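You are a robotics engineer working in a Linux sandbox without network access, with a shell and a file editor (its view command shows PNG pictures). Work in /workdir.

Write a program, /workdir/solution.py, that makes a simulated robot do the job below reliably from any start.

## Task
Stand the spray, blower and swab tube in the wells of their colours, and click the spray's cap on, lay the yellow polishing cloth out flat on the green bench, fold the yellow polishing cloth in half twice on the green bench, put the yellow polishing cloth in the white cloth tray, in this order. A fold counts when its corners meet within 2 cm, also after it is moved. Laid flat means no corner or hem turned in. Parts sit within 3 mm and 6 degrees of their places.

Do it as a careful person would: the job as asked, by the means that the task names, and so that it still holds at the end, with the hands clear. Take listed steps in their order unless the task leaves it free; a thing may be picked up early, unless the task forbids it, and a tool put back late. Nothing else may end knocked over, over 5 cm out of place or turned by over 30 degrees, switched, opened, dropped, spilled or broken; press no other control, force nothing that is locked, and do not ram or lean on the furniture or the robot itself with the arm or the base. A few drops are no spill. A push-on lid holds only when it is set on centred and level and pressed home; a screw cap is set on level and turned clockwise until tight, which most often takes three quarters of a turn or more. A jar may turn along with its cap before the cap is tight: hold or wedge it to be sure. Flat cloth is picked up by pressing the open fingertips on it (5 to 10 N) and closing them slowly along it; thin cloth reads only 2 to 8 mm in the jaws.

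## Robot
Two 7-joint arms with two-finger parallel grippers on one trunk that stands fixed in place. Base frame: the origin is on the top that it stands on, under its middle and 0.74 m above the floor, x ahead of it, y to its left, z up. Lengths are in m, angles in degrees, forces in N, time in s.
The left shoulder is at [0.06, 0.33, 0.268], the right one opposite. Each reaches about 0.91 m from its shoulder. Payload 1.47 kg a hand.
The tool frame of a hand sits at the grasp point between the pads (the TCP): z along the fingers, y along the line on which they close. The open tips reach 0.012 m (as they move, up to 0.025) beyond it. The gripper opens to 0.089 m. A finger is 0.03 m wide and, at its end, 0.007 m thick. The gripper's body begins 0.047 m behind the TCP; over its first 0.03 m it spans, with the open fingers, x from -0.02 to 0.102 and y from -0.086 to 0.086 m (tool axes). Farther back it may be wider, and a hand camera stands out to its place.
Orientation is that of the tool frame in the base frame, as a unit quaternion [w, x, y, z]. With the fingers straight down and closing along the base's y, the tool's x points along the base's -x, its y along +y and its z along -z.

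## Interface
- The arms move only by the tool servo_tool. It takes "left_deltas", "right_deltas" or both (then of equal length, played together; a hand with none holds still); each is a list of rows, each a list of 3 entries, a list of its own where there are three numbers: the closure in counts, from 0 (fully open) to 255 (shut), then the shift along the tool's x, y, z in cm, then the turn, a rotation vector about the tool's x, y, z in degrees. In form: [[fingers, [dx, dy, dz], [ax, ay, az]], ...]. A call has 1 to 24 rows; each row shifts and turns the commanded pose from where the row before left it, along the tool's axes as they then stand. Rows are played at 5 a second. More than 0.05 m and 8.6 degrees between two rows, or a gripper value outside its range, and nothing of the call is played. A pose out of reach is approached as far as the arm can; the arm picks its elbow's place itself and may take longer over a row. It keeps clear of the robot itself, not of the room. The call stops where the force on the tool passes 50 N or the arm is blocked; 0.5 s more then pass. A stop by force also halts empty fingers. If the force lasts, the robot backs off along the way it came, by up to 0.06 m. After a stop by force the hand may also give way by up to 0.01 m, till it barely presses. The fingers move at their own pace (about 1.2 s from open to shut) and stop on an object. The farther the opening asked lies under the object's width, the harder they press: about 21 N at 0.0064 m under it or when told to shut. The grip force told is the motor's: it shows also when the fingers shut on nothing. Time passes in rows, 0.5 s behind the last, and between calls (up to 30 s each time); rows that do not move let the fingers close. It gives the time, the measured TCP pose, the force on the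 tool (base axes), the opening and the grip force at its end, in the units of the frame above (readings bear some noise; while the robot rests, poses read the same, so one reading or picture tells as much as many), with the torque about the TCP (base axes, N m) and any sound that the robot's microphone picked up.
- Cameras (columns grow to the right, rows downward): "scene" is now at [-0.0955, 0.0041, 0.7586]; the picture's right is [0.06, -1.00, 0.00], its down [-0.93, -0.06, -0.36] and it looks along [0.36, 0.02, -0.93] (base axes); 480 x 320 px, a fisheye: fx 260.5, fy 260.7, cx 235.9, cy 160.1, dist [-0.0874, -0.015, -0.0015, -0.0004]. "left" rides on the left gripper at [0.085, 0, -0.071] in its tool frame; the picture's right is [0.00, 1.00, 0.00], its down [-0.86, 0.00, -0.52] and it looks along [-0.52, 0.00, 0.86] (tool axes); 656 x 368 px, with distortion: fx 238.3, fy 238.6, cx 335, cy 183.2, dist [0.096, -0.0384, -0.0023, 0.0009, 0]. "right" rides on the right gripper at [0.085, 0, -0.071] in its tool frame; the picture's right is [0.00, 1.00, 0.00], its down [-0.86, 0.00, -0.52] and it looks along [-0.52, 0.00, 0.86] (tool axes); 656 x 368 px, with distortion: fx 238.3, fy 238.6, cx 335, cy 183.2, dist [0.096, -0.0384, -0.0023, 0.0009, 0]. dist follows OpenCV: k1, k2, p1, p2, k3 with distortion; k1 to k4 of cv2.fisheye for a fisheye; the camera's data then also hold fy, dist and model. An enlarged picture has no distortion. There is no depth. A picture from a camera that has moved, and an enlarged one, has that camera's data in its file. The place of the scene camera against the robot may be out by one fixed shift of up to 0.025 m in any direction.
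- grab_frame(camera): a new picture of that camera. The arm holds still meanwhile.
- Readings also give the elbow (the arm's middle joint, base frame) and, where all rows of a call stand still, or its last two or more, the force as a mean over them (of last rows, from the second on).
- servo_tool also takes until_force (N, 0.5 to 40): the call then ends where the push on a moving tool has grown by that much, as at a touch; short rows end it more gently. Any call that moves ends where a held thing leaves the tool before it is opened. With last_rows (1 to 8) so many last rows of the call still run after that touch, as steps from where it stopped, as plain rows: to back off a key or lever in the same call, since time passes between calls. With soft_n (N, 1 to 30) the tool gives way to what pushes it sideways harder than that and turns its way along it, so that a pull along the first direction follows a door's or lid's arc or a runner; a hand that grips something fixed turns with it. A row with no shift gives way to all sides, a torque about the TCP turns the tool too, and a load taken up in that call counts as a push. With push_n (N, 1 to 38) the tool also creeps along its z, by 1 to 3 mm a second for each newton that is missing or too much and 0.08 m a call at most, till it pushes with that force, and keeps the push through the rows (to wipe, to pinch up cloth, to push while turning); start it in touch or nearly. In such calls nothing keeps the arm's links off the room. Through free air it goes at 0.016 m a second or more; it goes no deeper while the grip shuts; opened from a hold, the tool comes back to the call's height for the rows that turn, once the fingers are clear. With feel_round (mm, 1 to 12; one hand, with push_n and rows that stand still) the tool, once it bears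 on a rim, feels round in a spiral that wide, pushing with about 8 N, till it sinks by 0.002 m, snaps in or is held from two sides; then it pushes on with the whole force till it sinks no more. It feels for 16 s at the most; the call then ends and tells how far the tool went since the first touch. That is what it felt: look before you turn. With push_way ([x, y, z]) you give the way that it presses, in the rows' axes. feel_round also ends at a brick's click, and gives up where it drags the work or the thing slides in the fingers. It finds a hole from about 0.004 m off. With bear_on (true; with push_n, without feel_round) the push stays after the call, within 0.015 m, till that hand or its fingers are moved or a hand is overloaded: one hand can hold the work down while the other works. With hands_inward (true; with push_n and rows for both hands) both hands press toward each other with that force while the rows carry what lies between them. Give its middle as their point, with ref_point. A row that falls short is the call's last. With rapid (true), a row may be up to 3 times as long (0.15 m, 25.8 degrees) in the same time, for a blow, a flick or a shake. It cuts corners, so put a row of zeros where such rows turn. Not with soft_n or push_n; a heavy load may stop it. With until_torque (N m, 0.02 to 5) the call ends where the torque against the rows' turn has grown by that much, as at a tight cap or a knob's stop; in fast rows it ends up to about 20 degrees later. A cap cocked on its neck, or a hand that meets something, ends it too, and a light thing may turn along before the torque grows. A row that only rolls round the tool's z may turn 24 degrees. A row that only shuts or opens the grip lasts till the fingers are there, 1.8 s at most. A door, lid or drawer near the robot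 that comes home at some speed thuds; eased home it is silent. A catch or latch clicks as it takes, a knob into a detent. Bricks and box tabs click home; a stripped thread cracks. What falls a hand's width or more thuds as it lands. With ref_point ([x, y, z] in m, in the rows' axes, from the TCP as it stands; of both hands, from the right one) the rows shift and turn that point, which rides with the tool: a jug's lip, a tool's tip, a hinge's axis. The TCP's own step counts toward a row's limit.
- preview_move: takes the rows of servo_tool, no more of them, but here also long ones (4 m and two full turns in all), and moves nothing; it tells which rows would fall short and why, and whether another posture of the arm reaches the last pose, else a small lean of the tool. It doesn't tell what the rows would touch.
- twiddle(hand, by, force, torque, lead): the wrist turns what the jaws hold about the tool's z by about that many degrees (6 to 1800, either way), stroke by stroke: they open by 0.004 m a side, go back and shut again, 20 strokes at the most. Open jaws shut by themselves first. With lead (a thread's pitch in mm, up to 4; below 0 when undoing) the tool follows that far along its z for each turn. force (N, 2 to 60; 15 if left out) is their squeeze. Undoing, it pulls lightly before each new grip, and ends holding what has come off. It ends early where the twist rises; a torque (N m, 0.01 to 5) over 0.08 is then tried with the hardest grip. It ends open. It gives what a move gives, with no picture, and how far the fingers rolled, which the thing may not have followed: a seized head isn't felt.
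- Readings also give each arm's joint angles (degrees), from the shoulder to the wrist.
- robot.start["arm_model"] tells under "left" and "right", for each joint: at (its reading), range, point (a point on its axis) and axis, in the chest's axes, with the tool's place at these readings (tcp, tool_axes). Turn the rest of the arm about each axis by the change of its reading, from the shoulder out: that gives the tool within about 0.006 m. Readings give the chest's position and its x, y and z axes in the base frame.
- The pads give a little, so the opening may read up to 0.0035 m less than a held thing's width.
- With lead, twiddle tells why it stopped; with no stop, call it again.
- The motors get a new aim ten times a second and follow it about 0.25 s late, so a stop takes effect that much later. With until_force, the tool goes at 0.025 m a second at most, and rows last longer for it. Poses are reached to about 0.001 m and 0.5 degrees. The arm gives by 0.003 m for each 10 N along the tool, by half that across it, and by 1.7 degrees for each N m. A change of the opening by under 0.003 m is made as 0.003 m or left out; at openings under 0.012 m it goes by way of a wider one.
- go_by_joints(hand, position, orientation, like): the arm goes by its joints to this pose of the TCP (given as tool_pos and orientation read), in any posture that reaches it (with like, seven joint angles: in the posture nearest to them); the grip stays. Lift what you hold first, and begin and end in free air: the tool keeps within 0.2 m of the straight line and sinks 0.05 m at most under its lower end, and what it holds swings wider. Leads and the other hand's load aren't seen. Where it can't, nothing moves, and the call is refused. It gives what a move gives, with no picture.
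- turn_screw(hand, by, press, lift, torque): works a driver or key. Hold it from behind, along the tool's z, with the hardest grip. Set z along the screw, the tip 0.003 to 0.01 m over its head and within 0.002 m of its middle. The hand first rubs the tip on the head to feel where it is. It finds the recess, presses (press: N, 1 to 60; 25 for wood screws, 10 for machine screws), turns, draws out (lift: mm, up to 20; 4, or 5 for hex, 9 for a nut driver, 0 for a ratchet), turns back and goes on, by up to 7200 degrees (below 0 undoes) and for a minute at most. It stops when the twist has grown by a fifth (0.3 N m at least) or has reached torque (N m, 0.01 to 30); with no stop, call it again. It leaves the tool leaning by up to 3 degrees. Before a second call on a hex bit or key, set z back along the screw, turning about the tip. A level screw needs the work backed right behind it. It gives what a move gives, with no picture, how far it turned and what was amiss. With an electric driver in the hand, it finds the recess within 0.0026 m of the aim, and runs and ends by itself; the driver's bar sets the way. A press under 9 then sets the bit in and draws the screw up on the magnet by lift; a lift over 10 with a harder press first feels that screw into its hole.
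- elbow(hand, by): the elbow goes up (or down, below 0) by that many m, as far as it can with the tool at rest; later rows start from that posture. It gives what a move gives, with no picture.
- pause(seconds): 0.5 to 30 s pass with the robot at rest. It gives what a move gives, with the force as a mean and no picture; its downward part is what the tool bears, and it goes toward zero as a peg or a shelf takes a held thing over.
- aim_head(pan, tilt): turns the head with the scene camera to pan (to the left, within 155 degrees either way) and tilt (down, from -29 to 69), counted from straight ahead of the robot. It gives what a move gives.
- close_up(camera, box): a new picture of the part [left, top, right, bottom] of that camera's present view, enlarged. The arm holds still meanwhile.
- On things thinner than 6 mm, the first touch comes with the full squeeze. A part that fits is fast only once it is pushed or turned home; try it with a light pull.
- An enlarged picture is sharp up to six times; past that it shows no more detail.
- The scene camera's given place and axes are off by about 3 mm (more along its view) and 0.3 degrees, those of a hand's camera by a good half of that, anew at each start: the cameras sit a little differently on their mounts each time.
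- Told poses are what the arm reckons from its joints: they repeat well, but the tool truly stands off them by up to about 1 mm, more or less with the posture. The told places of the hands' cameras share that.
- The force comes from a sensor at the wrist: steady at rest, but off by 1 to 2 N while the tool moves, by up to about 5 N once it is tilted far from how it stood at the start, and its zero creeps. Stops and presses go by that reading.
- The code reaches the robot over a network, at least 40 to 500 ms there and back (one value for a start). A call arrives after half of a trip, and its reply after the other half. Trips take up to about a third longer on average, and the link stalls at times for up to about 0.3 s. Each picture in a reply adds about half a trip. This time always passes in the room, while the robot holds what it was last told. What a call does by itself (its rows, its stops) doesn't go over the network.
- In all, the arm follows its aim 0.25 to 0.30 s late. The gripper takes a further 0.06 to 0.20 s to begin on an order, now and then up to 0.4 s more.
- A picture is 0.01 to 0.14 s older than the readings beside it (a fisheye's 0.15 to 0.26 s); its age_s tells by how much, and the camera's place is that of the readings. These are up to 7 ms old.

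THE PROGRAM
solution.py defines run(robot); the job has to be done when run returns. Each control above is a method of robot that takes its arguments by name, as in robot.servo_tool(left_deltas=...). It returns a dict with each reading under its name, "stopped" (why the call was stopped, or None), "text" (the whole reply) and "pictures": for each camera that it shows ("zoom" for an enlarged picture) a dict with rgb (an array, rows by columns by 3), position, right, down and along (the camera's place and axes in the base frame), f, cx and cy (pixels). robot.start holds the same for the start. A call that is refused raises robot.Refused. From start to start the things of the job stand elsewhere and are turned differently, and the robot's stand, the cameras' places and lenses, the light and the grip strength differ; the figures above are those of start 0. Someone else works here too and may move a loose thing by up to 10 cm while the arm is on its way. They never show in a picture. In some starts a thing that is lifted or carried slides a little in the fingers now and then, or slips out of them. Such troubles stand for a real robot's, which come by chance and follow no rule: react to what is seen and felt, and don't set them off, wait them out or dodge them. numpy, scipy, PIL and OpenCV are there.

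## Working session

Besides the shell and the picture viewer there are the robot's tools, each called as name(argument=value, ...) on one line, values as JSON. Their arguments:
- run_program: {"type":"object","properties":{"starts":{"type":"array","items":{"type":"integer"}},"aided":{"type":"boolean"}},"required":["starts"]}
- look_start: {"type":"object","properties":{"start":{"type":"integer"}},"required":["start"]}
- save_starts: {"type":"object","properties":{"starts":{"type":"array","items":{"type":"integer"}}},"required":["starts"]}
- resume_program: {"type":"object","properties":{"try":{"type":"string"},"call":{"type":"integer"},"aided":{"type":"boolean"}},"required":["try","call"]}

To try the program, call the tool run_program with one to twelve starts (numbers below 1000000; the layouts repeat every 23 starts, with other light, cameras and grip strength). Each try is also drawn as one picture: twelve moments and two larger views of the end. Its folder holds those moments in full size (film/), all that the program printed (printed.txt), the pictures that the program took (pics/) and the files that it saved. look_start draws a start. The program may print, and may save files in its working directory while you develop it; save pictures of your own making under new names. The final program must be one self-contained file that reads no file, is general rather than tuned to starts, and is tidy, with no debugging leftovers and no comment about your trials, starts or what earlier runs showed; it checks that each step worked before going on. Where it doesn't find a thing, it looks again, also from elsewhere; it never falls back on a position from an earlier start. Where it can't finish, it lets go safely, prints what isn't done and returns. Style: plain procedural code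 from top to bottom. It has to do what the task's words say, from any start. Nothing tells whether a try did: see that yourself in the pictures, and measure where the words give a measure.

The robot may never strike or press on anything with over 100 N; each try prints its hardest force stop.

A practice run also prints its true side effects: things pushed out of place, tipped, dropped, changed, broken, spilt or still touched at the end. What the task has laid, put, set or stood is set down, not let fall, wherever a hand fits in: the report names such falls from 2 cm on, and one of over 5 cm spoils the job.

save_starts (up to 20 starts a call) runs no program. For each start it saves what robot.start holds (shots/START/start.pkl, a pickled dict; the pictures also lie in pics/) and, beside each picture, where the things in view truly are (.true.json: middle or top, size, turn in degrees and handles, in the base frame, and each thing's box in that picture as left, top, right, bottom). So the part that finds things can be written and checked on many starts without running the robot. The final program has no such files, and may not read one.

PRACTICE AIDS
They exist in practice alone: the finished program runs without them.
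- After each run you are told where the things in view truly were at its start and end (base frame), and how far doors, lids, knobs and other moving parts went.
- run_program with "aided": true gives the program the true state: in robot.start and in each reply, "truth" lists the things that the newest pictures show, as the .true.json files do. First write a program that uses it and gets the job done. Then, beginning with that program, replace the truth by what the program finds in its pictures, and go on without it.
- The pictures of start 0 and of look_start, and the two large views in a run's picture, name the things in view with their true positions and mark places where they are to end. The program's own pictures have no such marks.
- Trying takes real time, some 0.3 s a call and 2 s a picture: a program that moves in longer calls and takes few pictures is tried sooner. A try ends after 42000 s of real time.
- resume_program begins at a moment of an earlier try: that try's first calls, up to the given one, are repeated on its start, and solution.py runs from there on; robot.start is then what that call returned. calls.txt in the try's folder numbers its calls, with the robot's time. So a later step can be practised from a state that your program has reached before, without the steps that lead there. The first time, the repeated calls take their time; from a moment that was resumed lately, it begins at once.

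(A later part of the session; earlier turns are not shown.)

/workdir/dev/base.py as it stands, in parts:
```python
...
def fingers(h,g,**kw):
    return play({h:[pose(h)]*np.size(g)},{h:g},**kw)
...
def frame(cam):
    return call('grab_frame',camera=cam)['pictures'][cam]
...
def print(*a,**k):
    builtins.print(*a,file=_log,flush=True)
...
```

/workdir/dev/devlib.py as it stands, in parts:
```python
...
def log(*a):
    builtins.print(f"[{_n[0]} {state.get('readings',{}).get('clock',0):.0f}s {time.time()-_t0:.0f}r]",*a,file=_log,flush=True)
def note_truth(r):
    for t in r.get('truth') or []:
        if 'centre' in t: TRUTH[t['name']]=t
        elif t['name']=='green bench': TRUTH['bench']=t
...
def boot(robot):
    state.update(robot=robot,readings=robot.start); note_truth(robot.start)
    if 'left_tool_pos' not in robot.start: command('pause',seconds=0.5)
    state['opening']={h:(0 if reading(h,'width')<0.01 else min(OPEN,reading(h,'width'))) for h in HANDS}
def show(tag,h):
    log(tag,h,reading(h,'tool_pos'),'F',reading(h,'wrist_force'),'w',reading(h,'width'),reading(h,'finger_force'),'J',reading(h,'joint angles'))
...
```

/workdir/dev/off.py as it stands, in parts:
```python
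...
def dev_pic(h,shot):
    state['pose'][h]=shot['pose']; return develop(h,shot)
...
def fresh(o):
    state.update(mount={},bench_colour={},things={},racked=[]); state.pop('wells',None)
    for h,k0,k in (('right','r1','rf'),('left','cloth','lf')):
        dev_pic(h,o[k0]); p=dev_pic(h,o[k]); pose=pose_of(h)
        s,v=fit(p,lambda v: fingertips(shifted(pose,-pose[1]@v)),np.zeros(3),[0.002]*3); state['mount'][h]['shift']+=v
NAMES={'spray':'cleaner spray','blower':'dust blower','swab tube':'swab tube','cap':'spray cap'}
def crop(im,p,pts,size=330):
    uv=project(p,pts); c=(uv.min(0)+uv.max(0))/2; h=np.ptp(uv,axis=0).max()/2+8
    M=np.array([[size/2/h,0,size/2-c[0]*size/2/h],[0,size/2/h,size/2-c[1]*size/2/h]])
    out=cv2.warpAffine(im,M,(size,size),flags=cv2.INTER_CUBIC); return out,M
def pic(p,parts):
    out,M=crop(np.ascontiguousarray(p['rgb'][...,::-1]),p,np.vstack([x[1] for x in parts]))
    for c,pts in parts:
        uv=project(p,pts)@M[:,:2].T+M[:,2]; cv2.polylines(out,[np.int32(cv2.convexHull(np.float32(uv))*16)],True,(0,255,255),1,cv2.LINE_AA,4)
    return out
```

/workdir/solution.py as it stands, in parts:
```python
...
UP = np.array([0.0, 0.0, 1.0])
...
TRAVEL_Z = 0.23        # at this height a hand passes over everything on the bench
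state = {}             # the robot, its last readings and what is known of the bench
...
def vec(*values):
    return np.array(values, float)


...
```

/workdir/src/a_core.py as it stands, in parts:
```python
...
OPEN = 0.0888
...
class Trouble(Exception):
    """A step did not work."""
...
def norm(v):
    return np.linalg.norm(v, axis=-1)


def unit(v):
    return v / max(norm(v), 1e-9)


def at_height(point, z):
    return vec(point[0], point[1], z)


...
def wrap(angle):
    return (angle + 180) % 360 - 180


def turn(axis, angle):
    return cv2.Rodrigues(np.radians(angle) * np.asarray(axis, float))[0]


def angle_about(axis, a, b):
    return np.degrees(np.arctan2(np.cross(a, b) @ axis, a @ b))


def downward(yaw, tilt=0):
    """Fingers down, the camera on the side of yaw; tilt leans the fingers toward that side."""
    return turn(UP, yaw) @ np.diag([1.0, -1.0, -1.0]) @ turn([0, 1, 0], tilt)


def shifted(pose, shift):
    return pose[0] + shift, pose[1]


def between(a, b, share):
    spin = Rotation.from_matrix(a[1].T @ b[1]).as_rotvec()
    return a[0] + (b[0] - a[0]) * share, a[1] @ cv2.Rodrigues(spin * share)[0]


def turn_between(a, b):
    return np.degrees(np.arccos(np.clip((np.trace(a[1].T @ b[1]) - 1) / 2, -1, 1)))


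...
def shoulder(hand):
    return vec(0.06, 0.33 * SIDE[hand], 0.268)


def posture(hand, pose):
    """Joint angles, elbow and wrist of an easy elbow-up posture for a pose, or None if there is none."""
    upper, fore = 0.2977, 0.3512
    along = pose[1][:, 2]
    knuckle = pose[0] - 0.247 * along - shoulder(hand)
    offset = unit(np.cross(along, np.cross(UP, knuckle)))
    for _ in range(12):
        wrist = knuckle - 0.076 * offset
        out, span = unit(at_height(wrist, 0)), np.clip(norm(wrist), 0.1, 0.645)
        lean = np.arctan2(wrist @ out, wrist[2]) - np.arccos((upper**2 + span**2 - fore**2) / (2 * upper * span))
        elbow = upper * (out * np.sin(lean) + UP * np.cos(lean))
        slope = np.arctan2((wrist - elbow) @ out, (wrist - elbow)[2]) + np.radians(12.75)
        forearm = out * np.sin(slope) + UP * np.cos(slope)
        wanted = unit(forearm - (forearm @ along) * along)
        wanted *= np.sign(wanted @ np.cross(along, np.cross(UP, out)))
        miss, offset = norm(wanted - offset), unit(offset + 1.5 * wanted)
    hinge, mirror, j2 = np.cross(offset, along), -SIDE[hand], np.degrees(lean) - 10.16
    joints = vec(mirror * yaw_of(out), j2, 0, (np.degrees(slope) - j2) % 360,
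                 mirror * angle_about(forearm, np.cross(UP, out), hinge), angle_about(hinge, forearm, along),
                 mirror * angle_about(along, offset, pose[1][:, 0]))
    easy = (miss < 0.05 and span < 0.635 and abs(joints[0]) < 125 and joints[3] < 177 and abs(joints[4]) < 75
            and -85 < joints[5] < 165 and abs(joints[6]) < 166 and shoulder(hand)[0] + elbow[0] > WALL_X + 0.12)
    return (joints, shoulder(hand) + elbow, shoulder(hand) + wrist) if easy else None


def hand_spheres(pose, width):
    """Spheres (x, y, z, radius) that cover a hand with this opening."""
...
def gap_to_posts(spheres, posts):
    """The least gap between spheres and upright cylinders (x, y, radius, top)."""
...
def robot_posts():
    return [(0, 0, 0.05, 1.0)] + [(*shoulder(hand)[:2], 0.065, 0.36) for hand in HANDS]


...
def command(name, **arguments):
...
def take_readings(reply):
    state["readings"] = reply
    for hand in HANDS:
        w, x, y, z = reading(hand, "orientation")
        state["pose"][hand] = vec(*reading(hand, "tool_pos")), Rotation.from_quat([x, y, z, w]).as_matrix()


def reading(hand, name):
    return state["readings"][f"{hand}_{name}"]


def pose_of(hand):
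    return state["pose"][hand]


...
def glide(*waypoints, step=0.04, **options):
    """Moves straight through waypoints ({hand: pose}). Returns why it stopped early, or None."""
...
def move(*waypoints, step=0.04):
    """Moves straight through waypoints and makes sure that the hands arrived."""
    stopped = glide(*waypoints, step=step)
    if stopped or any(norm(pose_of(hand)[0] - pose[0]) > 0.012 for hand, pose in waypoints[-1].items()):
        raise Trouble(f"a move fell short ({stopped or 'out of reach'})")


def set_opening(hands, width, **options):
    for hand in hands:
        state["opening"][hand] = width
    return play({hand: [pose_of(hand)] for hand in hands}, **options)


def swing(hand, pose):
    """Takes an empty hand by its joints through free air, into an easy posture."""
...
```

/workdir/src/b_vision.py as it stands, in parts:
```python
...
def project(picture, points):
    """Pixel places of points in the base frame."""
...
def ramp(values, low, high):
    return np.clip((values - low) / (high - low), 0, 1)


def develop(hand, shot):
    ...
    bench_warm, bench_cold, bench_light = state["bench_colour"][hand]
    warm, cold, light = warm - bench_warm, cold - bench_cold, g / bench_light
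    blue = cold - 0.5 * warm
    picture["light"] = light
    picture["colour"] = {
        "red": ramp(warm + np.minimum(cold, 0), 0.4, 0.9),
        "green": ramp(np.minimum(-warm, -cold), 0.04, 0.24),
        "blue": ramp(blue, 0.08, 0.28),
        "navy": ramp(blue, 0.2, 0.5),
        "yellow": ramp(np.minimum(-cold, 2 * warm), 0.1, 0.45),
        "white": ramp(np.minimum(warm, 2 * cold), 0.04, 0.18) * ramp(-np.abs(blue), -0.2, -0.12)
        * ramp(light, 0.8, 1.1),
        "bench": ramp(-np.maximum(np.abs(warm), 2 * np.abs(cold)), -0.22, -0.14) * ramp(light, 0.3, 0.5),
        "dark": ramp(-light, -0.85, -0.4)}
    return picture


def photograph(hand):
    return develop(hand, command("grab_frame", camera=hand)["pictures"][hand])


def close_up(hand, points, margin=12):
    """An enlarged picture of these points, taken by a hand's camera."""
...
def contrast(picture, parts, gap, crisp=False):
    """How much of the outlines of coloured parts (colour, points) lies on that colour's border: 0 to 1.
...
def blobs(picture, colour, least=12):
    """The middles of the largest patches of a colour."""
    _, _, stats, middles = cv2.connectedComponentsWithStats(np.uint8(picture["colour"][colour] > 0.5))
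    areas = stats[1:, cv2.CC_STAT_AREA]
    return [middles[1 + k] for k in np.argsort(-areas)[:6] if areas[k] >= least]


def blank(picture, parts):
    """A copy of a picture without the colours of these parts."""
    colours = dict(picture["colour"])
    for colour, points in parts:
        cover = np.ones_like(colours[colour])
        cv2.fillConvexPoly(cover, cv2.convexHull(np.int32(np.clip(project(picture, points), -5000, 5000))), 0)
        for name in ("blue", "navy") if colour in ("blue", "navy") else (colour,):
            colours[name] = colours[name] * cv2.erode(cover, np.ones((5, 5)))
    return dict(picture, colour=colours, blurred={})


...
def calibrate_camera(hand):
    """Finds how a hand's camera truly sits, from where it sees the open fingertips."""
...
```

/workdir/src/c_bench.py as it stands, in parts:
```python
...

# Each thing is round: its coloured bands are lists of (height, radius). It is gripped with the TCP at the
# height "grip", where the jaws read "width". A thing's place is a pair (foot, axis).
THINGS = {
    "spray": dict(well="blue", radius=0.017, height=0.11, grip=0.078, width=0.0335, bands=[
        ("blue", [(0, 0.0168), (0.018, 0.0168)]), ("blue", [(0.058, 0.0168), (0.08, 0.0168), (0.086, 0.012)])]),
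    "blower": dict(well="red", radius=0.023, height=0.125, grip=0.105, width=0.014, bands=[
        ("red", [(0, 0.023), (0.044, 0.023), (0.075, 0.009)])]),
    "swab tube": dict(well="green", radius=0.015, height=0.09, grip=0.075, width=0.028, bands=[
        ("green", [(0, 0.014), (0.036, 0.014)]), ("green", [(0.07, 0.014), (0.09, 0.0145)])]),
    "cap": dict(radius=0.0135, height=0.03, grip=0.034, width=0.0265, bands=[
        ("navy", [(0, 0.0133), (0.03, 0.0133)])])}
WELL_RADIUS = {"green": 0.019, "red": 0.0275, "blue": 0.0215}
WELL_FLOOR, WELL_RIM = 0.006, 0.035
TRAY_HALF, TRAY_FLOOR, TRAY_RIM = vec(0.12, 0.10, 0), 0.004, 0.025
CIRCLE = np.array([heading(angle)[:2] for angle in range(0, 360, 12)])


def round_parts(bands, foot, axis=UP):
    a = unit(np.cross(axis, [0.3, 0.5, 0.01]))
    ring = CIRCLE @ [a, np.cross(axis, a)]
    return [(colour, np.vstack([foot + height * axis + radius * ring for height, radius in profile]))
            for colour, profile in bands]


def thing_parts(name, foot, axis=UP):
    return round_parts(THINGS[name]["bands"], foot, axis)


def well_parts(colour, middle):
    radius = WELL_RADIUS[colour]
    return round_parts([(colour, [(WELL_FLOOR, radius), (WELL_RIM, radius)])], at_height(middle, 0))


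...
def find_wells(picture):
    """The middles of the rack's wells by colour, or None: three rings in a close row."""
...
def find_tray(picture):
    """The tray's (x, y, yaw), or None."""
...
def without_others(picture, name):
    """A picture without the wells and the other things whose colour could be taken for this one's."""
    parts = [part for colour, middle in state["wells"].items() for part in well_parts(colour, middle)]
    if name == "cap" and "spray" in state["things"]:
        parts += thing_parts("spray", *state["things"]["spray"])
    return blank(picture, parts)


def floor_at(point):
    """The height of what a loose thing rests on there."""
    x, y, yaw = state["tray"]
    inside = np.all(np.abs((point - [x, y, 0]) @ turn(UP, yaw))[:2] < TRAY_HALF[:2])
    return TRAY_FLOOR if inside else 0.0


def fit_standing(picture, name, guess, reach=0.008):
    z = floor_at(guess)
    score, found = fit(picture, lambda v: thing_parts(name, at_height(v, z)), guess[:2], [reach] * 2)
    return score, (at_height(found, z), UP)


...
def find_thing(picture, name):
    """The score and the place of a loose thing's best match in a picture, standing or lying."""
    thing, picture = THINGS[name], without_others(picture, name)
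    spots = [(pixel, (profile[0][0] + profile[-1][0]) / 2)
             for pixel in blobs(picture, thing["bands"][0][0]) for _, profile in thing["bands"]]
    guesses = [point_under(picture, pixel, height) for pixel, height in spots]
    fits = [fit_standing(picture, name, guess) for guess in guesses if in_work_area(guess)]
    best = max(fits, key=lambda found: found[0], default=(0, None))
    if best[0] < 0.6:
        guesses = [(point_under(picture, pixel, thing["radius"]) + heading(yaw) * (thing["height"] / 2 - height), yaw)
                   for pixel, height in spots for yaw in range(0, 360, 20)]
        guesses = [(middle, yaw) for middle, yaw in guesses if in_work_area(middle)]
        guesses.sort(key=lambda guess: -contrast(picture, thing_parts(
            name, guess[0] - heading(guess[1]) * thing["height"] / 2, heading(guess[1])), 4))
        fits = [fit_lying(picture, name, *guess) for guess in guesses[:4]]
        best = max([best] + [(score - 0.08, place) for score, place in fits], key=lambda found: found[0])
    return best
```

View /workdir/out/m.png

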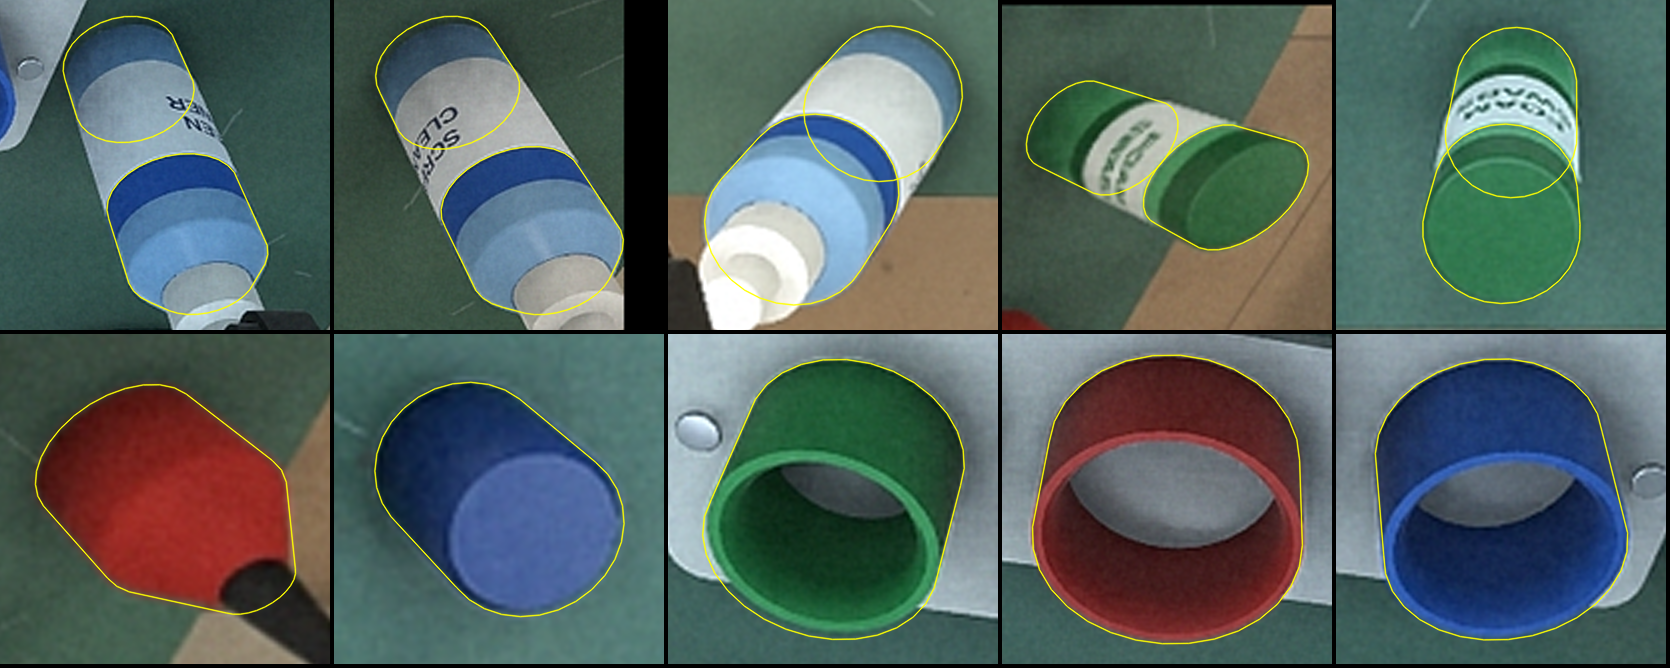

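```bash
cd /workdir && cat > /tmp/a.py <<'EOF'
exec(open('/workdir/dev/off.py').read())
D={n:[] for n in list(THINGS)+list(WELL_RADIUS)}
for f in sorted(glob.glob('/workdir/runs/016_start*/out.pkl')):
    o=pickle.load(open(f,'rb')); fresh(o); T=o['truth']; t=np.array(T['white cloth tray']['centre']); state['tray']=vec(t[0],t[1],0)
    for k in ('r1','r2','r3','r3z','rf','lf'):
        p=dev_pic('left' if k=='lf' else 'right',o[k])
        for n in THINGS:
            c=at_height(T[NAMES[n]]['centre'],0); uv=project(p,np.vstack([x[1] for x in thing_parts(n,c)]))
            if uv.min()<3 or uv[:,0].max()>652 or uv[:,1].max()>364 or np.ptp(uv,axis=0).max()<(25 if n=='cap' else 50): continue
            sc,pl=fit_standing(p,n,c,0.003)
            if sc>{'spray':.42,'swab tube':.48,'blower':.72,'cap':.75}[n]: D[n].append((p,pl[0],c))
        if k=='r3z':
            w=find_wells(p)
            for c in w: D[c].append((p,at_height(w[c],0),at_height(w[c],0)))
def tune(n,make,x0):
    data=D[n][:16]; pos=[d[1].copy() for d in data]
    def f(x,refit=True):
        tot=0
        for i,(p,_,c) in enumerate(data):
            r=optimize.minimize(lambda v:-contrast(p,round_parts(make(x),pos[i]+vec(*v,0)*0.0005),3,True),[0,0],method='Nelder-Mead',options=dict(initial_simplex=np.eye(3,2,-1),xatol=0.1,fatol=1))
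            tot+=r.fun; last[i]=pos[i]+vec(*r.x,0)*0.0005
        return tot/len(data)
    last=list(pos); x=np.array(x0); best=f(x)
    for st in (0.001,0.0005,0.00025):
        for rep in range(2):
            for j in range(len(x)):
                for s in (1,-1):
                    y=x.copy(); y[j]+=s*st; v=f(y)
                    if v<best: best,x=v,y; pos[:]=last; break
    e=np.array([(a-d[2])[:2] for a,d in zip(pos,data)])*1000
    print(n,len(data),x.round(5),round(best,3),e.mean(0),e.std(0),flush=True)
tune('spray',lambda x:[('blue',[(0,x[0]),(x[1],x[0])]),('blue',[(x[2],x[5]),(x[3],x[0]),(0.086,x[4])])],[.0165,.018,.057,.079,.011,.0168])
tune('blower',lambda x:[('red',[(0,x[0]),(x[1],x[2]),(0.075,x[3])])],[.023,.044,.023,.009])
tune('swab tube',lambda x:[('green',[(0,x[0]),(x[1],x[0])]),('green',[(x[2],x[0]),(0.08,x[3]),(0.09,x[3])])],[.014,.036,.07,.0145])
tune('cap',lambda x:[('navy',[(0,x[0]),(x[1],x[0])])],[.0133,.03])
for c in WELL_RADIUS: tune(c,lambda x:[(c,[(0.006,x[0]),(x[1],x[0])])],[WELL_RADIUS[c],.035])
EOF
time python3 /tmp/a.py
```

```text
spray 16 [0.0168 0.0145 0.0563 0.079  0.008  0.0173] -0.253 [0.1008 0.1958] [1.2164 1.0395]
blower 16 [0.023  0.0432 0.023  0.007 ] -0.302 [-0.7738 -0.0698] [1.4116 1.0453]
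swab tube 15 [0.0138 0.0325 0.07   0.0145] -0.285 [0.6193 0.9172] [0.9503 1.239 ]
cap 16 [0.0133 0.028 ] -0.352 [-0.8386 -0.3187] [1.3481 1.1413]
green 12 [0.0187 0.0335] -0.429 [0.2103 0.0116] [0.1002 0.0305]
red 12 [0.0278 0.0335] -0.415 [-0.5167 -0.043 ] [0.0453 0.0282]
blue 12 [0.0217 0.0335] -0.438 [-0.5074 -0.2354] [0.0617 0.019 ]
real	0m31.577s
user	0m29.689s
sys	0m1.513s
```

```bash
cd /workdir && python3 - <<'EOF'
s=open('src/c_bench.py').read()
a=s.index('THINGS = {'); b=s.index('TRAY_HALF')
s=s[:a]+'''THINGS = {
    "spray": dict(colour="pale", radius=0.017, height=0.11, grip=0.068, width=0.0335, bands=[
        ("blue", [(0, 0.0168), (0.0145, 0.0168)]), ("blue", [(0.0563, 0.0173), (0.079, 0.0168), (0.086, 0.008)])],
        bulk=[(0.086, 0.017), (0.116, 0.0135)]),
    "blower": dict(colour="red", radius=0.023, height=0.125, grip=0.094, width=0.014, bands=[
        ("red", [(0, 0.023), (0.0432, 0.023), (0.075, 0.007)])],
        bulk=[(0.055, 0.023), (0.075, 0.016), (0.125, 0.007)]),
    "swab tube": dict(colour="green", radius=0.0145, height=0.09, grip=0.07, width=0.029, bands=[
        ("green", [(0, 0.0138), (0.0325, 0.0138)]), ("green", [(0.07, 0.0138), (0.08, 0.0145), (0.09, 0.0145)])],
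        bulk=[(0.09, 0.015)]),
    "cap": dict(colour="navy", radius=0.0135, height=0.03, grip=0.024, width=0.0266, bands=[
        ("navy", [(0, 0.0133), (0.0285, 0.0133)])],
        bulk=[(0.03, 0.0135)])}
WELL_OF = {"spray": "blue", "blower": "red", "swab tube": "green"}
WELL_RADIUS = {"green": 0.0187, "red": 0.0278, "blue": 0.0217}
WELL_FLOOR, WELL_RIM = 0.006, 0.0335
'''+s[b:]
s=s.replace('''# Each thing is round: its coloured bands are lists of (height, radius). It is gripped with the TCP at the
# height "grip", where the jaws read "width". A thing's place is a pair (foot, axis).''','''# Each thing is round: its coloured bands and its bulk are lists of (height, radius). The middle of the pads
# takes it at the height "grip", where it is "width" thick. A thing's place is a pair (foot, axis).''')
s=s.replace('blobs(picture, thing["bands"][0][0])','blobs(picture, thing["colour"])')
s+='''

def spot_things(picture):
    """Notes the place of each loose thing that a picture shows, and returns their names."""
    seen = []
    for name in THINGS:
        if name not in state["done"]:
            score, place = find_thing(picture, name)
            if score > 0.3:
                state["things"][name] = place
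                seen.append(name)
    return seen


def rack_lookouts():
    return [(vec(0.38, -0.20, 0.26), downward(0, -10)), (vec(0.40, -0.30, 0.33), downward(90, 15)),
            (vec(0.52, -0.36, 0.28), downward(-5, 5)), (vec(0.27, -0.16, 0.26), downward(50, -12)),
            (vec(0.30, -0.50, 0.26), downward(-50, -15)), (vec(0.40, 0.05, 0.33), downward(20, 10))]


def survey_bench():
    """Looks from one place after another until the rack, the tray and the loose things are found."""
    pictures = []
    for lookout in rack_lookouts():
        swing("right", lookout)
        if not pictures:
            calibrate_camera("right")
        pictures.append(photograph("right"))
        state["wells"] = state["wells"] or find_wells(pictures[-1])
        if state["tray"] is None:
            state["tray"] = find_tray(pictures[-1])
        if state["wells"] and state["tray"] is not None:
            while pictures[1:]:
                spot_things(pictures.pop(0))
            spot_things(pictures[0])
            if len(state["things"]) == len(THINGS):
                return
    if not state["wells"] or state["tray"] is None:
        raise Trouble("the rack or the tray was not found")


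def search_for(name):
    for lookout in rack_lookouts():
        swing("right", lookout)
        if name in spot_things(photograph("right")):
            return
    raise Trouble(f"the {name} was not found")


def bench_posts(but=None):
    """Upright cylinders (x, y, radius, top) that cover what stands on the bench."""
    posts = robot_posts() + [(*middle[:2], WELL_RADIUS[colour], WELL_RIM) for colour, middle in state["wells"].items()]
    x, y, yaw = state["tray"]
    rim = [TRAY_HALF * [a, b, 0] for a in np.linspace(-1, 1, 21) for b in np.linspace(-1, 1, 17)
           if 1 in (abs(a), abs(b))]
    posts += [(*(turn(UP, yaw) @ point + [x, y, 0])[:2], 0.003, TRAY_RIM) for point in rim]
    for name, (foot, axis) in state["things"].items():
        thing = THINGS[name]
        if name != but and axis[2] > 0.5:
            posts += [(*foot[:2], radius, foot[2] + top) for top, radius in thing["bulk"]]
        elif name != but:
            posts += [(*(foot + share * thing["height"] * axis)[:2], thing["radius"], foot[2] + thing["radius"])
                      for share in (0.1, 0.3, 0.5, 0.7, 0.9)]
    return np.array(posts)
'''
open('src/c_bench.py','w').write(s)
s=open('src/b_vision.py').read()
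s=s.replace('''        "navy": ramp(blue, 0.2, 0.5),
''','''        "navy": ramp(blue, 0.2, 0.5),
        "pale": ramp(blue, 0.15, 0.28) * ramp(-blue, -0.55, -0.42) * ramp(light, 0.7, 0.9),
''').replace('''("blue", "navy") if colour in ("blue", "navy")''','''("blue", "navy", "pale") if colour in ("blue", "navy")''')
s=s.replace('''    _, _, stats, middles = cv2.connectedComponentsWithStats(np.uint8(picture["colour"][colour] > 0.5))
''','''    patches = cv2.morphologyEx(np.uint8(picture["colour"][colour] > 0.5), cv2.MORPH_OPEN, np.ones((3, 3)))
    _, _, stats, middles = cv2.connectedComponentsWithStats(patches)
''')
open('src/b_vision.py','w').write(s)
EOF
cat > src/d_items.py <<'EOF'


# ---------------------------------------------------------------- standing things in the rack

PAD = 0.01             # from the TCP to the middle of the pads
CAP_SEAT = 0.086       # the height of the cap's foot on the spray


def clearance(hand, poses, width, posts, load=()):
    """The least gap on the way through poses, below 0 where it is out of easy reach.

    load is a list of spheres (x, y, z, radius) in the tool frame."""
    least, before = 1.0, None
    way = [between(a, b, share) for a, b in zip(poses, poses[1:])
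           for share in np.arange(0, 1, 1 / (1 + int(max(norm(b[0] - a[0]) / 0.025, turn_between(a, b) / 12))))]
    for pose in way + poses[-1:]:
        spheres = hand_spheres(pose, width)
        carried = [(*(pose[0] + pose[1] @ sphere[:3]), sphere[3]) for sphere in load]
        least = min(least, gap_to_posts(np.vstack([spheres, *carried]), posts),
                    (spheres[:, 2] - spheres[:, 3]).min() + 0.015)
        easy = posture(hand, pose) if least > 0 else None
        if easy is None or (before is not None and np.abs(easy[0] - before).max() > 45):
            return -1.0
        least, before = min(least, gap_to_posts(vec([*easy[2], 0.055]), robot_posts())), easy[0]
    return least


def grip_pose(name, place, yaw, tilt):
    axes = downward(yaw, tilt)
    pads = place[0] + THINGS[name]["grip"] * place[1]
    lowest = 0.0165 * np.cos(np.radians(tilt)) + 0.015 * abs(np.sin(np.radians(tilt)))
    pads[2] = max(pads[2], floor_at(pads) + lowest + 0.002)
    return pads - PAD * axes[:, 2], axes


def backed_off(pose, distance):
    return shifted(pose, -distance * pose[1][:, 2])


def raised(pose, z):
    return at_height(pose[0], max(z, pose[0][2])), pose[1]


def approach(grip):
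    """The poses from travel height down to a grip."""
    near = shifted(backed_off(grip, 0.03), 0.045 * UP)
    return [raised(near, TRAVEL_Z), near, backed_off(grip, 0.03), grip]


def in_tool(pose, place):
    return (place[0] - pose[0]) @ pose[1], place[1] @ pose[1]


def from_tool(pose, held):
    return pose[0] + pose[1] @ held[0], pose[1] @ held[1]


def upright_pose(held, foot, yaw):
    """The hand's pose in which the held thing stands upright on foot."""
    axes = downward(yaw, np.degrees(np.arctan2(held[1][0], -held[1][2])))
    return foot - axes @ held[0], axes


def load_spheres(name, held):
    thing = THINGS[name]
    heights = np.arange(0.008, thing["height"], 0.012)
    radii = [next(radius for top, radius in thing["bulk"] if top >= height) for height in heights]
    return [(*(held[0] + max(height, 0.7 * radius) * held[1]), radius) for height, radius in zip(heights, radii)]


def goal_of(name):
    """Where a thing's foot belongs, and the height of its foot just before it goes in."""
    if name == "cap":
        foot = state["things"]["spray"][0]
        return foot + CAP_SEAT * UP, foot[2] + THINGS["spray"]["height"] + 0.018
    return state["wells"][WELL_OF[name]], WELL_RIM + 0.022


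def carry_route(hand, name, held, start, yaw, posts):
    """The lowest clear way from a grip to the pose over the goal, or None."""
    foot, height = goal_of(name)
    over = upright_pose(held, at_height(foot, height), yaw)
    for lift in (0.0, 0.025, 0.05, 0.09, 0.12):
        z = over[0][2] - height + WELL_RIM + 0.022 + lift
        first, last = raised(shifted(start, 0.03 * UP), z), raised(over, z)
        for bow in (0, 0.05, 0.1):
            middle = between(first, last, 0.5)
            middle = shifted(middle, bow * unit(at_height(middle[0] - shoulder(hand), 0)))
            route = [first, raised(middle, last[0][2] - (0.03 if name == "cap" else 0)), last, over]
            if clearance(hand, route, THINGS[name]["width"], posts, load_spheres(name, held)) > 0.008:
                return route
    return None


def plan_transfer(hand, name):
    """The easiest grip on a thing from which it can be stood on its goal, and the hand's yaw there."""
    place, width, posts = state["things"][name], THINGS[name]["width"], bench_posts(but=name)
    yaws = range(-180, 180, 15)
    choices = []

    def cost(poses, opening):
        gap = clearance(hand, poses, opening, posts)
        if gap < 0.003:
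            return np.inf
        joints = posture(hand, poses[-1])[0]
        return max(0.02 - gap, 0) / 0.008 + (joints[4] / 60) ** 2 + (joints[6] / 130) ** 2 + ramp(joints[3], 160, 177)

    for tilt in (0, -10, -20, -30, -40, -48, 12):
        held = in_tool(grip_pose(name, place, 0, tilt), place)
        picks = [(cost(approach(grip_pose(name, place, yaw, tilt)), width + 0.026), yaw) for yaw in yaws]
        puts = [(cost(approach(upright_pose(held, goal_of(name)[0], yaw)), width + 0.012), yaw) for yaw in yaws]
        choices += [(abs(tilt) / 25 + a + b + abs(wrap(pick - put)) / 180, tilt, pick, put)
                    for a, pick in picks for b, put in puts if a + b < np.inf]
    for _, tilt, pick, put in sorted(choices)[:60]:
        grip = grip_pose(name, place, pick, tilt)
        if carry_route(hand, name, in_tool(grip, place), grip, put, posts):
            return pick, tilt, put
    return None
EOF
cat > /tmp/a.py <<'EOF'
exec(open('/workdir/dev/off.py').read())
import json
rng=np.random.default_rng(0)
for s in range(23):
    t=json.load(open(glob.glob(f'/workdir/shots/{s}/pics/*scene*.true.json')[0]))['things']; d={}
    for x in t:
        if 'centre' in x: d.setdefault(x['name'],x)
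    if s==6: d['cleaner spray']={'centre':[0.263,-0.387]}
    if s==16: d['cleaner spray']={'centre':[0.203,-0.364]}
    c=d['white cloth tray']['centre']; state['tray']=vec(c[0],c[1],0)
    state['wells']={k:vec(c[0]-0.189,c[1]+dy,0.006) for k,dy in (('green',.095),('red',.034),('blue',-.029))}
    state['things']={n:(at_height(d[NAMES[n]]['centre'],0),UP) for n in THINGS}; line=str(s); t0=time.time()
    for n in THINGS:
        line+=f' {n[:4]} {plan_transfer("right",n)}'
        state['things'][n]=(goal_of(n)[0],UP)
    print(line,round(time.time()-t0,1),flush=True)
EOF
python3 /tmp/a.py
```

```text
0 spra (15, -40, 15) blow (45, 0, 45) swab (45, 0, 75) cap None 19.7
1 spra (15, -20, 15) blow (60, -40, 60) swab (45, 0, 75) cap None 28.1
2 spra (-15, -30, -15) blow (15, -20, 15) swab (45, -10, 75) cap None 20.9
3 spra (15, -20, 15) blow (15, -10, 15) swab (45, -10, 75) cap None 21.0
4 spra (0, -30, 0) blow (15, -10, 15) swab (-60, -48, 75) cap None 26.9
5 spra (15, -20, 15) blow (15, -40, 15) swab (15, -20, 75) cap None 19.9
6 spra (-15, -20, 0) blow (15, -10, 15) swab (45, -10, 75) cap None 15.9
7 spra (0, -30, 30) blow (15, -30, 15) swab (30, -20, 75) cap None 27.2
8 spra (30, -30, 30) blow (15, -10, 15) swab (45, 0, 75) cap None 18.3
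9 spra (60, -40, 60) blow (45, -20, 60) swab (0, -20, 75) cap None 17.3
10 spra (15, -20, 15) blow (15, -10, 15) swab (45, -10, 75) cap None 24.2
11 spra (45, -30, 45) blow (15, -10, 15) swab (60, -10, 75) cap None 19.7
12 spra (30, -20, 30) blow (15, -48, 15) swab (45, 0, 75) cap None 29.6
13 spra (45, -40, 45) blow (0, -20, 15) swab (45, -10, 75) cap None 23.0
14 spra (45, -40, 45) blow (15, -10, 15) swab (15, -30, 75) cap None 22.8
15 spra (30, -20, 30) blow (15, -20, 15) swab (60, -10, 75) cap None 17.9
16 spra (0, -30, 0) blow (15, -10, 15) swab (60, -10, 75) cap None 17.5
17 spra (60, -40, 60) blow (15, -10, 15) swab (15, -40, 75) cap None 17.7
18 spra (0, -40, 0) blow (15, -20, 15) swab (45, -20, 75) cap None 19.1
19 spra (60, -30, 60) blow (15, -10, 15) swab (45, 0, 75) cap None 21.6
20 spra (15, -20, 15) blow (15, -10, 15) swab (0, -20, 75) cap None 23.0
21 spra (15, -20, 15) blow (60, -30, 60) swab (45, -10, 75) cap None 20.1
22 spra (15, -20, 15) blow (15, -10, 15) swab (105, -40, 90) cap None 29.1
```

```bash
cd /workdir && python3 - <<'EOF'
s=open('src/a_core.py').read()
s=s.replace('''def unit(v):
    return v / max(norm(v), 1e-9)
''','''def unit(v):
    return v / max((v @ v) ** 0.5, 1e-9)


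def cross(a, b):
    return vec(a[1] * b[2] - a[2] * b[1], a[2] * b[0] - a[0] * b[2], a[0] * b[1] - a[1] * b[0])
''').replace('np.cross(','cross(')
s=s.replace('''    for _ in range(12):
        wrist = knuckle - 0.076 * offset
        out, span = unit(at_height(wrist, 0)), np.clip(norm(wrist), 0.1, 0.645)''','''    for _ in range(12):
        wrist = knuckle - 0.076 * offset
        out, span = unit(at_height(wrist, 0)), min(max(norm(wrist), 0.1), 0.645)''')
s=s.replace('''unit(offset + 1.5 * wanted)
''','''unit(offset + 1.5 * wanted)
        if miss < 0.01:
            break
''')
s=s.replace("    return np.linalg.norm(v, axis=-1)","    return np.sqrt(np.square(v).sum(-1))")
open('src/a_core.py','w').write(s)
s=open('src/d_items.py').read()
s=s.replace('''    for pose in way + poses[-1:]:''','''    for pose in poses[-1:] + way[::-1]:
        easy = posture(hand, pose)
        if easy is None or least <= 0 or (before is not None and np.abs(easy[0] - before).max() > 45):
            return -1.0''')
a=s.index('        least = min(least, gap_to_posts(np.vstack'); b=s.index('    return least\n')
s=s[:a]+'''        least = min(least, gap_to_posts(np.vstack([spheres, *carried]), posts),
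                    (spheres[:, 2] - spheres[:, 3]).min() + 0.015,
                    gap_to_posts(vec([*easy[2], 0.055]), robot_posts()))
        before = easy[0]
'''+s[b:]
s=s.replace('''    near = shifted(backed_off(grip, 0.03), 0.045 * UP)
    return [raised(near, TRAVEL_Z), near, backed_off(grip, 0.03), grip]''','''    return [raised(backed_off(grip, 0.12), TRAVEL_Z), shifted(backed_off(grip, 0.045), 0.03 * UP),
            backed_off(grip, 0.025), grip]''')
s=s.replace('THINGS["spray"]["height"] + 0.018','THINGS["spray"]["height"] + 0.022')
s=s.replace('''        held = in_tool(grip_pose(name, place, 0, tilt), place)
''','''        if len(choices) > 20 and sorted(choices)[20][0] < abs(tilt) / 25 + 0.5:
            continue
        held = in_tool(grip_pose(name, place, 0, tilt), place)
''')
s+='''

def rise(hand):
    """Takes a hand up to travel height."""
    pose = pose_of(hand)
    if pose[0][2] < TRAVEL_Z - 0.01:
        glide({hand: approach(pose)[2]}, {hand: approach(pose)[1]}, {hand: approach(pose)[0]})


def thing_points(name, place):
    return np.vstack([points for _, points in thing_parts(name, *place)])


def is_holding(hand, name):
    return abs(reading(hand, "width") - THINGS[name]["width"]) < 0.007


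def pick_up(hand, name):
    """Grips a thing, looking at it again on the way. Returns the yaw for its goal, or None if it was missed."""
    plan, place = plan_transfer(hand, name), state["things"][name]
    if plan is None:
        raise Trouble(f"there is no room to grip the {name}")
    yaw, tilt, goal_yaw = plan
    way = approach(grip_pose(name, place, yaw, tilt))
    swing(hand, way[0])
    state["opening"][hand] = THINGS[name]["width"] + 0.026
    for pose in way[:2]:
        move({hand: pose})
        seen = spot_things(photograph(hand))
        if name not in seen and pose is way[1]:
            rise(hand)
            search_for(name)
            return None
        now = state["things"][name]
        if norm(now[0] - place[0]) > 0.008 or clearance(hand, way, state["opening"][hand], bench_posts(name)) < 0:
            return None
    score, place = fit_standing(without_others(close_up(hand, thing_points(name, now)), name), name, now[0], 0.003)
    if score < 0.3 or norm(place[0] - now[0]) > 0.005:
        return None
    way = approach(grip_pose(name, place, yaw, tilt))
    move({hand: way[2]}, step=0.02)
    if glide({hand: way[3]}, step=0.005, until_force=5):
        return None
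    set_opening([hand], 0)
    state["held"] = in_tool(way[3], place)
    return goal_yaw if is_holding(hand, name) else None


def measure_hold(hand, name):
    """Measures how a thing sits in the fingers. Returns the picture."""
    foot, axis = state["held"]
    pads = foot + THINGS[name]["grip"] * axis
    others = [] if name != "cap" else thing_points("spray", state["things"]["spray"])
    picture = close_up(hand, [*thing_points(name, from_tool(pose_of(hand), state["held"])), *others], 30)
    pose = pose_of(hand)

    def hold(v):
        way = turn([0, 1, 0], v[2]) @ axis
        return vec(pads[0] + v[0], 0, pads[2] + v[1]) - THINGS[name]["grip"] * way, way
    score, found = max((fit(picture, lambda v: thing_parts(name, *from_tool(pose, hold(v))), [0, 0, 0], reach)
                        for reach in ([0.002, 0.002, 2], [0.008, 0.008, 8])), key=lambda found: found[0])
    if score < 0.25:
        return None
    state["held"] = hold(found)
    return picture


def lower_onto(hand, name, foot, yaw, free):
    """Lowers the held thing toward foot, feeling for a touch from the height free on.

    Returns how far over foot it came to rest."""
    def pose(z):
        return {hand: upright_pose(state["held"], at_height(foot, z), yaw)}
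    move(pose(goal_of(name)[1]), pose(free), step=0.01)
    if not glide(pose(foot[2] + 0.006), step=0.005, until_force=4):
        glide(pose(foot[2] - 0.005), step=0.0015, until_force=4)
    return from_tool(pose_of(hand), state["held"])[0][2] - foot[2]


def put_in_place(hand, name, yaw):
    """Carries the held thing to its goal and sets it there. Returns whether it got there."""
    route = carry_route(hand, name, state["held"], pose_of(hand), yaw, bench_posts(but=name))
    if route is None:
        return False
    stopped = glide({hand: route[0]}, step=0.015) or glide(*({hand: pose} for pose in route[1:]), step=0.025)
    for _ in range(3):
        picture = None if stopped or not is_holding(hand, name) else measure_hold(hand, name)
        if picture is None:
            return False
        if name == "cap":
            score, place = fit_standing(picture, "spray", state["things"]["spray"][0], 0.002)
            if score > 0.25:
                state["things"]["spray"] = place
        foot, height = goal_of(name)
        short = lower_onto(hand, name, foot, yaw, height - 0.016)
        if short < (0.009 if name == "cap" else 0.004):
            return True
        stopped = glide({hand: upright_pose(state["held"], at_height(foot, height), yaw)}, step=0.015)
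    return False
'''
open('src/d_items.py','w').write(s)
s=open('src/c_bench.py').read()
s=s.replace('''    inside = np.all(np.abs((point - [x, y, 0]) @ turn(UP, yaw))[:2] < TRAY_HALF[:2])
    return TRAY_FLOOR if inside else 0.0''','''    if any(norm((point - middle)[:2]) < 0.03 for middle in state["wells"].values()):
        return WELL_FLOOR
    inside = np.all(np.abs((point - [x, y, 0]) @ turn(UP, yaw))[:2] < TRAY_HALF[:2])
    return TRAY_FLOOR if inside else 0.0''').replace('np.cross(','cross(')
open('src/c_bench.py','w').write(s)
s=open('dev/devlib.py').read()
s=s.replace("state.update(robot=robot,readings=robot.start); note_truth(robot.start)","state.update(robot=robot,pose={},mount={},bench_colour={},things={},done=[],wells=None,tray=None); note_truth(robot.start)")
s=s.replace("    if 'left_tool_pos' not in robot.start: command('pause',seconds=0.5)","    if 'left_tool_pos' not in robot.start: command('pause',seconds=0.5)\n    else: take_readings(robot.start)")
s+='''NAMES={'spray':'cleaner spray','blower':'dust blower','swab tube':'swab tube','cap':'spray cap'}
def short(v):
    if isinstance(v,dict): return '{..}'
    if isinstance(v,np.ndarray): return str(v.round(4).tolist()) if v.size<=4 else '[]'
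    if isinstance(v,(tuple,list)): return '('+','.join(short(x) for x in v[:5])+')'
    if isinstance(v,(float,np.floating)): return f'{v:.4g}'
    return str(v)
def trace(*names):
    for n in names:
        def wrapper(*a,_f=globals()[n],_n=n,**k):
            r=_f(*a,**k); log(_n,short(a),'->',short(r)); return r
        globals()[n]=wrapper
def true_place(name):
    t=TRUTH.get(NAMES[name]); return None if t is None else (t['centre'],t['tilt'])
'''
open('dev/devlib.py','w').write(s)
EOF
cat > dev/e12.py <<'EOF'
trace('plan_transfer','pick_up','lower_onto','put_in_place','spot_things','search_for')
def run(robot):
    boot(robot); h='right'
    swing('left',(vec(0.40,0.40,0.28),downward(10,0)))
    survey_bench()
    swing(h,(state['wells']['red']+[0.09,0,0.19],downward(10,-10))); w=find_wells(close_up(h,[p for c in state['wells'] for _,p in well_parts(c,state['wells'][c])],20)); state['wells']=w or state['wells']; log(w,state['tray'])
    for name in THINGS:
        for attempt in range(3):
            rise(h); yaw=pick_up(h,name)
            if yaw is not None: break
            set_opening([h],OPEN)
        else: return
        show('held',h); log('held',short(state['held']),true_place(name),short(from_tool(pose_of(h),state['held'])))
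        ok=put_in_place(h,name,yaw); log('held',short(state['held'])); show('put',h)
        if not ok: photograph(h); log(true_place(name)); return
        if name=='cap':
            r=command('servo_tool',right_deltas=[[255,[0,0,0],[0,0,0]]]*8,push_n=30,push_way=(-UP@pose_of(h)[1]).tolist()); log(r['text'][-700:],list(r)); log(short(from_tool(pose_of(h),state['held'])))
        set_opening([h],THINGS[name]['width']+0.014); rise(h); photograph(h); log('true',true_place(name),short(goal_of(name)[0]))
        state['things'][name]=(goal_of(name)[0],UP); state['done'].append(name)
EOF
cat > dev/build.sh <<'EOF'
cd /workdir; cat src/[a-y]_*.py dev/devlib.py "$@" > solution.py; python3 -m py_compile solution.py
EOF
sh dev/build.sh dev/e12.py; sed -i 's/\[a-d\]_/[a-y]_/' dev/off.py; python3 /tmp/a.py | head -8
```

```text
0 spra (15, -30, 15) blow (45, 0, 45) swab (45, 0, 75) cap (0, -20, 0) 1.0
1 spra (15, -20, 15) blow (60, -30, 60) swab (45, 0, 75) cap (30, -10, 30) 1.4
2 spra (-15, -30, -15) blow (15, -20, 15) swab (45, -10, 75) cap (60, -30, 60) 1.4
3 spra (15, -20, 15) blow (15, -10, 15) swab (45, -10, 75) cap (-30, -40, -30) 1.2
4 spra (0, -30, 0) blow (15, -10, 15) swab (-60, -48, 75) cap (-60, -20, 0) 1.8
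5 spra (30, -10, 30) blow None swab (15, -20, 75) cap (60, -20, 60) 4.7
6 spra (-15, -20, 0) blow (15, -10, 15) swab (45, -10, 75) cap (105, -30, 75) 1.0
7 spra (0, -30, 0) blow (15, -30, 15) swab (30, -20, 75) cap (-75, -30, 30) 1.9Traceback (most recent call last):
  File "/tmp/a.py", line 16, in <module>
    print(line,round(time.time()-t0,1),flush=True)
    ~~~~~^^^^^^^^^^^^^^^^^^^^^^^^^^^^^^^^^^^^^^^^^
BrokenPipeError: [Errno 32] Broken pipe
Exception ignored on flushing sys.stdout:
BrokenPipeError: [Errno 32] Broken pipe
```

run_program(starts=[0,1,7,12], aided=true)

```text
start 0: the program ran to its end; ended at 135 s after 101 calls; force stops 0; side effects: pl cap is still touched; picture: runs/017_start0/film.png
truly, at the start (base frame, m): cleaner spray middle [0.187, -0.299, 0.055], turned -18.0 degrees; dust blower middle [0.369, -0.332, 0.063], turned -144.0 degrees; swab tube middle [0.44, -0.323, 0.045], turned -63.0 degrees; spray cap middle [0.25, -0.308, 0.015], turned 83.0 degrees; yellow polishing cloth middle [0.266, 0.229, 0.017], its own corners [[0.305, 0.191, 0.001], [0.375, 0.208, 0.018], [0.203, 0.335, 0.002], [0.173, 0.137, 0.001]], 25% lying open; green bench top [0.21, 0.05, 0.0], turned 90.0 degrees; white cloth tray top [0.43, -0.17, 0.004], turned 90.0 degrees; white cloth tray middle [0.43, -0.17, 0.013], turned 90.0 degrees
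truly, at the end (base frame, m): cleaner spray middle [0.241, -0.2, 0.06], turned -18.0 degrees; dust blower middle [0.24, -0.137, 0.068], turned -143.0 degrees; swab tube middle [0.24, -0.075, 0.05], turned -33.0 degrees; spray cap middle [0.241, -0.201, 0.154], turned 82.0 degrees; yellow polishing cloth middle [0.266, 0.229, 0.017], its own corners [[0.305, 0.191, 0.001], [0.375, 0.208, 0.018], [0.203, 0.335, 0.002], [0.173, 0.137, 0.001]], 25% lying open; green bench top [0.21, 0.05, 0.0], turned 90.0 degrees; white cloth tray top [0.43, -0.17, 0.004], turned 90.0 degrees; white cloth tray middle [0.43, -0.17, 0.013], turned 90.0 degrees; red test lead middle [0.258, 0.66, 0.003]

start 1: the program ran to its end; ended at 71 s after 47 calls; force stops 0; side effects: none; picture: runs/017_start1/film.png
truly, at the start (base frame, m): cleaner spray middle [0.275, -0.362, 0.055], turned 29.0 degrees; dust blower middle [0.118, -0.224, 0.063], turned -90.0 degrees; swab tube middle [0.587, -0.326, 0.045], turned -157.0 degrees; spray cap middle [0.51, -0.358, 0.015], turned -42.0 degrees; yellow polishing cloth middle [0.262, 0.199, 0.02], its own corners [[0.325, 0.157, 0.001], [0.372, 0.218, 0.014], [0.195, 0.275, 0.001], [0.24, 0.071, 0.003]], 23% lying open; green bench top [0.21, 0.05, 0.0], turned 90.0 degrees; white cloth tray top [0.43, -0.17, 0.004], turned 90.0 degrees; white cloth tray middle [0.43, -0.17, 0.013], turned 90.0 degrees
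truly, at the end (base frame, m): cleaner spray middle [0.239, -0.2, 0.06], turned 29.0 degrees; dust blower middle [0.167, -0.158, 0.022], turned -35.0 degrees; swab tube middle [0.587, -0.326, 0.045], turned -157.0 degrees; spray cap middle [0.51, -0.358, 0.015], turned -42.0 degrees; yellow polishing cloth middle [0.262, 0.199, 0.02], its own corners [[0.325, 0.157, 0.001], [0.372, 0.218, 0.014], [0.195, 0.275, 0.001], [0.24, 0.071, 0.003]], 23% lying open; green bench top [0.21, 0.05, 0.0], turned 90.0 degrees; white cloth tray top [0.43, -0.17, 0.004], turned 90.0 degrees; white cloth tray middle [0.43, -0.17, 0.013], turned 90.0 degrees; red test lead middle [0.258, 0.66, 0.003]

start 7: the program ran to its end; ended at 123 s after 75 calls; force stops 0; side effects: pl swabs is still touched; picture: runs/017_start7/film.png
truly, at the start (base frame, m): cleaner spray middle [0.221, -0.389, 0.055], turned -165.0 degrees; dust blower middle [0.318, -0.434, 0.063], turned 100.0 degrees; swab tube middle [0.41, -0.426, 0.045], turned -177.0 degrees; spray cap middle [0.473, -0.419, 0.015], turned -123.0 degrees; yellow polishing cloth middle [0.186, 0.088, 0.017], its own corners [[0.227, 0.046, 0.001], [0.296, 0.068, 0.018], [0.121, 0.181, 0.002], [0.093, -0.009, 0.001]], 26% lying open; green bench top [0.16, -0.05, 0.0], turned 90.0 degrees; white cloth tray top [0.38, -0.27, 0.004], turned 90.0 degrees; white cloth tray middle [0.38, -0.27, 0.013], turned 90.0 degrees
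truly, at the end (base frame, m): cleaner spray middle [0.19, -0.299, 0.06], turned -166.0 degrees; dust blower middle [0.189, -0.237, 0.068], turned 99.0 degrees; swab tube middle [0.192, -0.168, 0.107], turned -133.0 degrees; spray cap middle [0.473, -0.419, 0.015], turned -123.0 degrees; yellow polishing cloth middle [0.186, 0.088, 0.017], its own corners [[0.227, 0.046, 0.001], [0.296, 0.068, 0.018], [0.121, 0.181, 0.002], [0.093, -0.009, 0.001]], 26% lying open; green bench top [0.16, -0.05, 0.0], turned 90.0 degrees; white cloth tray top [0.38, -0.27, 0.004], turned 90.0 degrees; white cloth tray middle [0.38, -0.27, 0.013], turned 90.0 degrees; red test lead middle [0.208, 0.56, 0.003]; yellow test lead middle [0.208, 0.676, 0.003]

start 12: the program crashed; ended at 27 s after 15 calls; force stops 0; side effects: none; picture: runs/017_start12/film.png
truly, at the start (base frame, m): cleaner spray middle [0.241, -0.262, 0.055], turned 45.0 degrees; dust blower middle [0.027, -0.126, 0.063], turned -64.0 degrees; swab tube middle [0.388, -0.328, 0.045], turned 174.0 degrees; spray cap middle [0.553, -0.341, 0.015], turned 82.0 degrees; yellow polishing cloth middle [0.362, 0.184, 0.019], its own corners [[0.398, 0.154, 0.001], [0.467, 0.185, 0.015], [0.318, 0.245, 0.001], [0.305, 0.075, 0.001]], 22% lying open; green bench top [0.21, 0.05, 0.0], turned 90.0 degrees; white cloth tray top [0.43, -0.17, 0.004], turned 90.0 degrees; white cloth tray middle [0.43, -0.17, 0.013], turned 90.0 degrees
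truly, at the end (base frame, m): cleaner spray middle [0.241, -0.262, 0.055], turned 45.0 degrees; dust blower middle [0.027, -0.126, 0.063], turned -64.0 degrees; swab tube middle [0.388, -0.328, 0.045], turned 174.0 degrees; spray cap middle [0.553, -0.341, 0.015], turned 82.0 degrees; yellow polishing cloth middle [0.362, 0.184, 0.019], its own corners [[0.398, 0.154, 0.001], [0.467, 0.185, 0.015], [0.318, 0.245, 0.001], [0.305, 0.075, 0.001]], 22% lying open; green bench top [0.21, 0.05, 0.0], turned 90.0 degrees; white cloth tray top [0.43, -0.17, 0.004], turned 90.0 degrees; white cloth tray middle [0.43, -0.17, 0.013], turned 90.0 degrees; red test lead middle [0.258, 0.66, 0.003]; red plug middle [0.131, 0.634, 0.006], turned 90.0 degrees
Traceback (most recent call last):
  File "solution.py", line 843, in run
    survey_bench()
    ~~~~~~~~~~~~^^
  File "solution.py", line 550, in survey_bench
    raise Trouble("the rack or the tray was not found")
<run_path>.Trouble: the rack or the tray was not found
```

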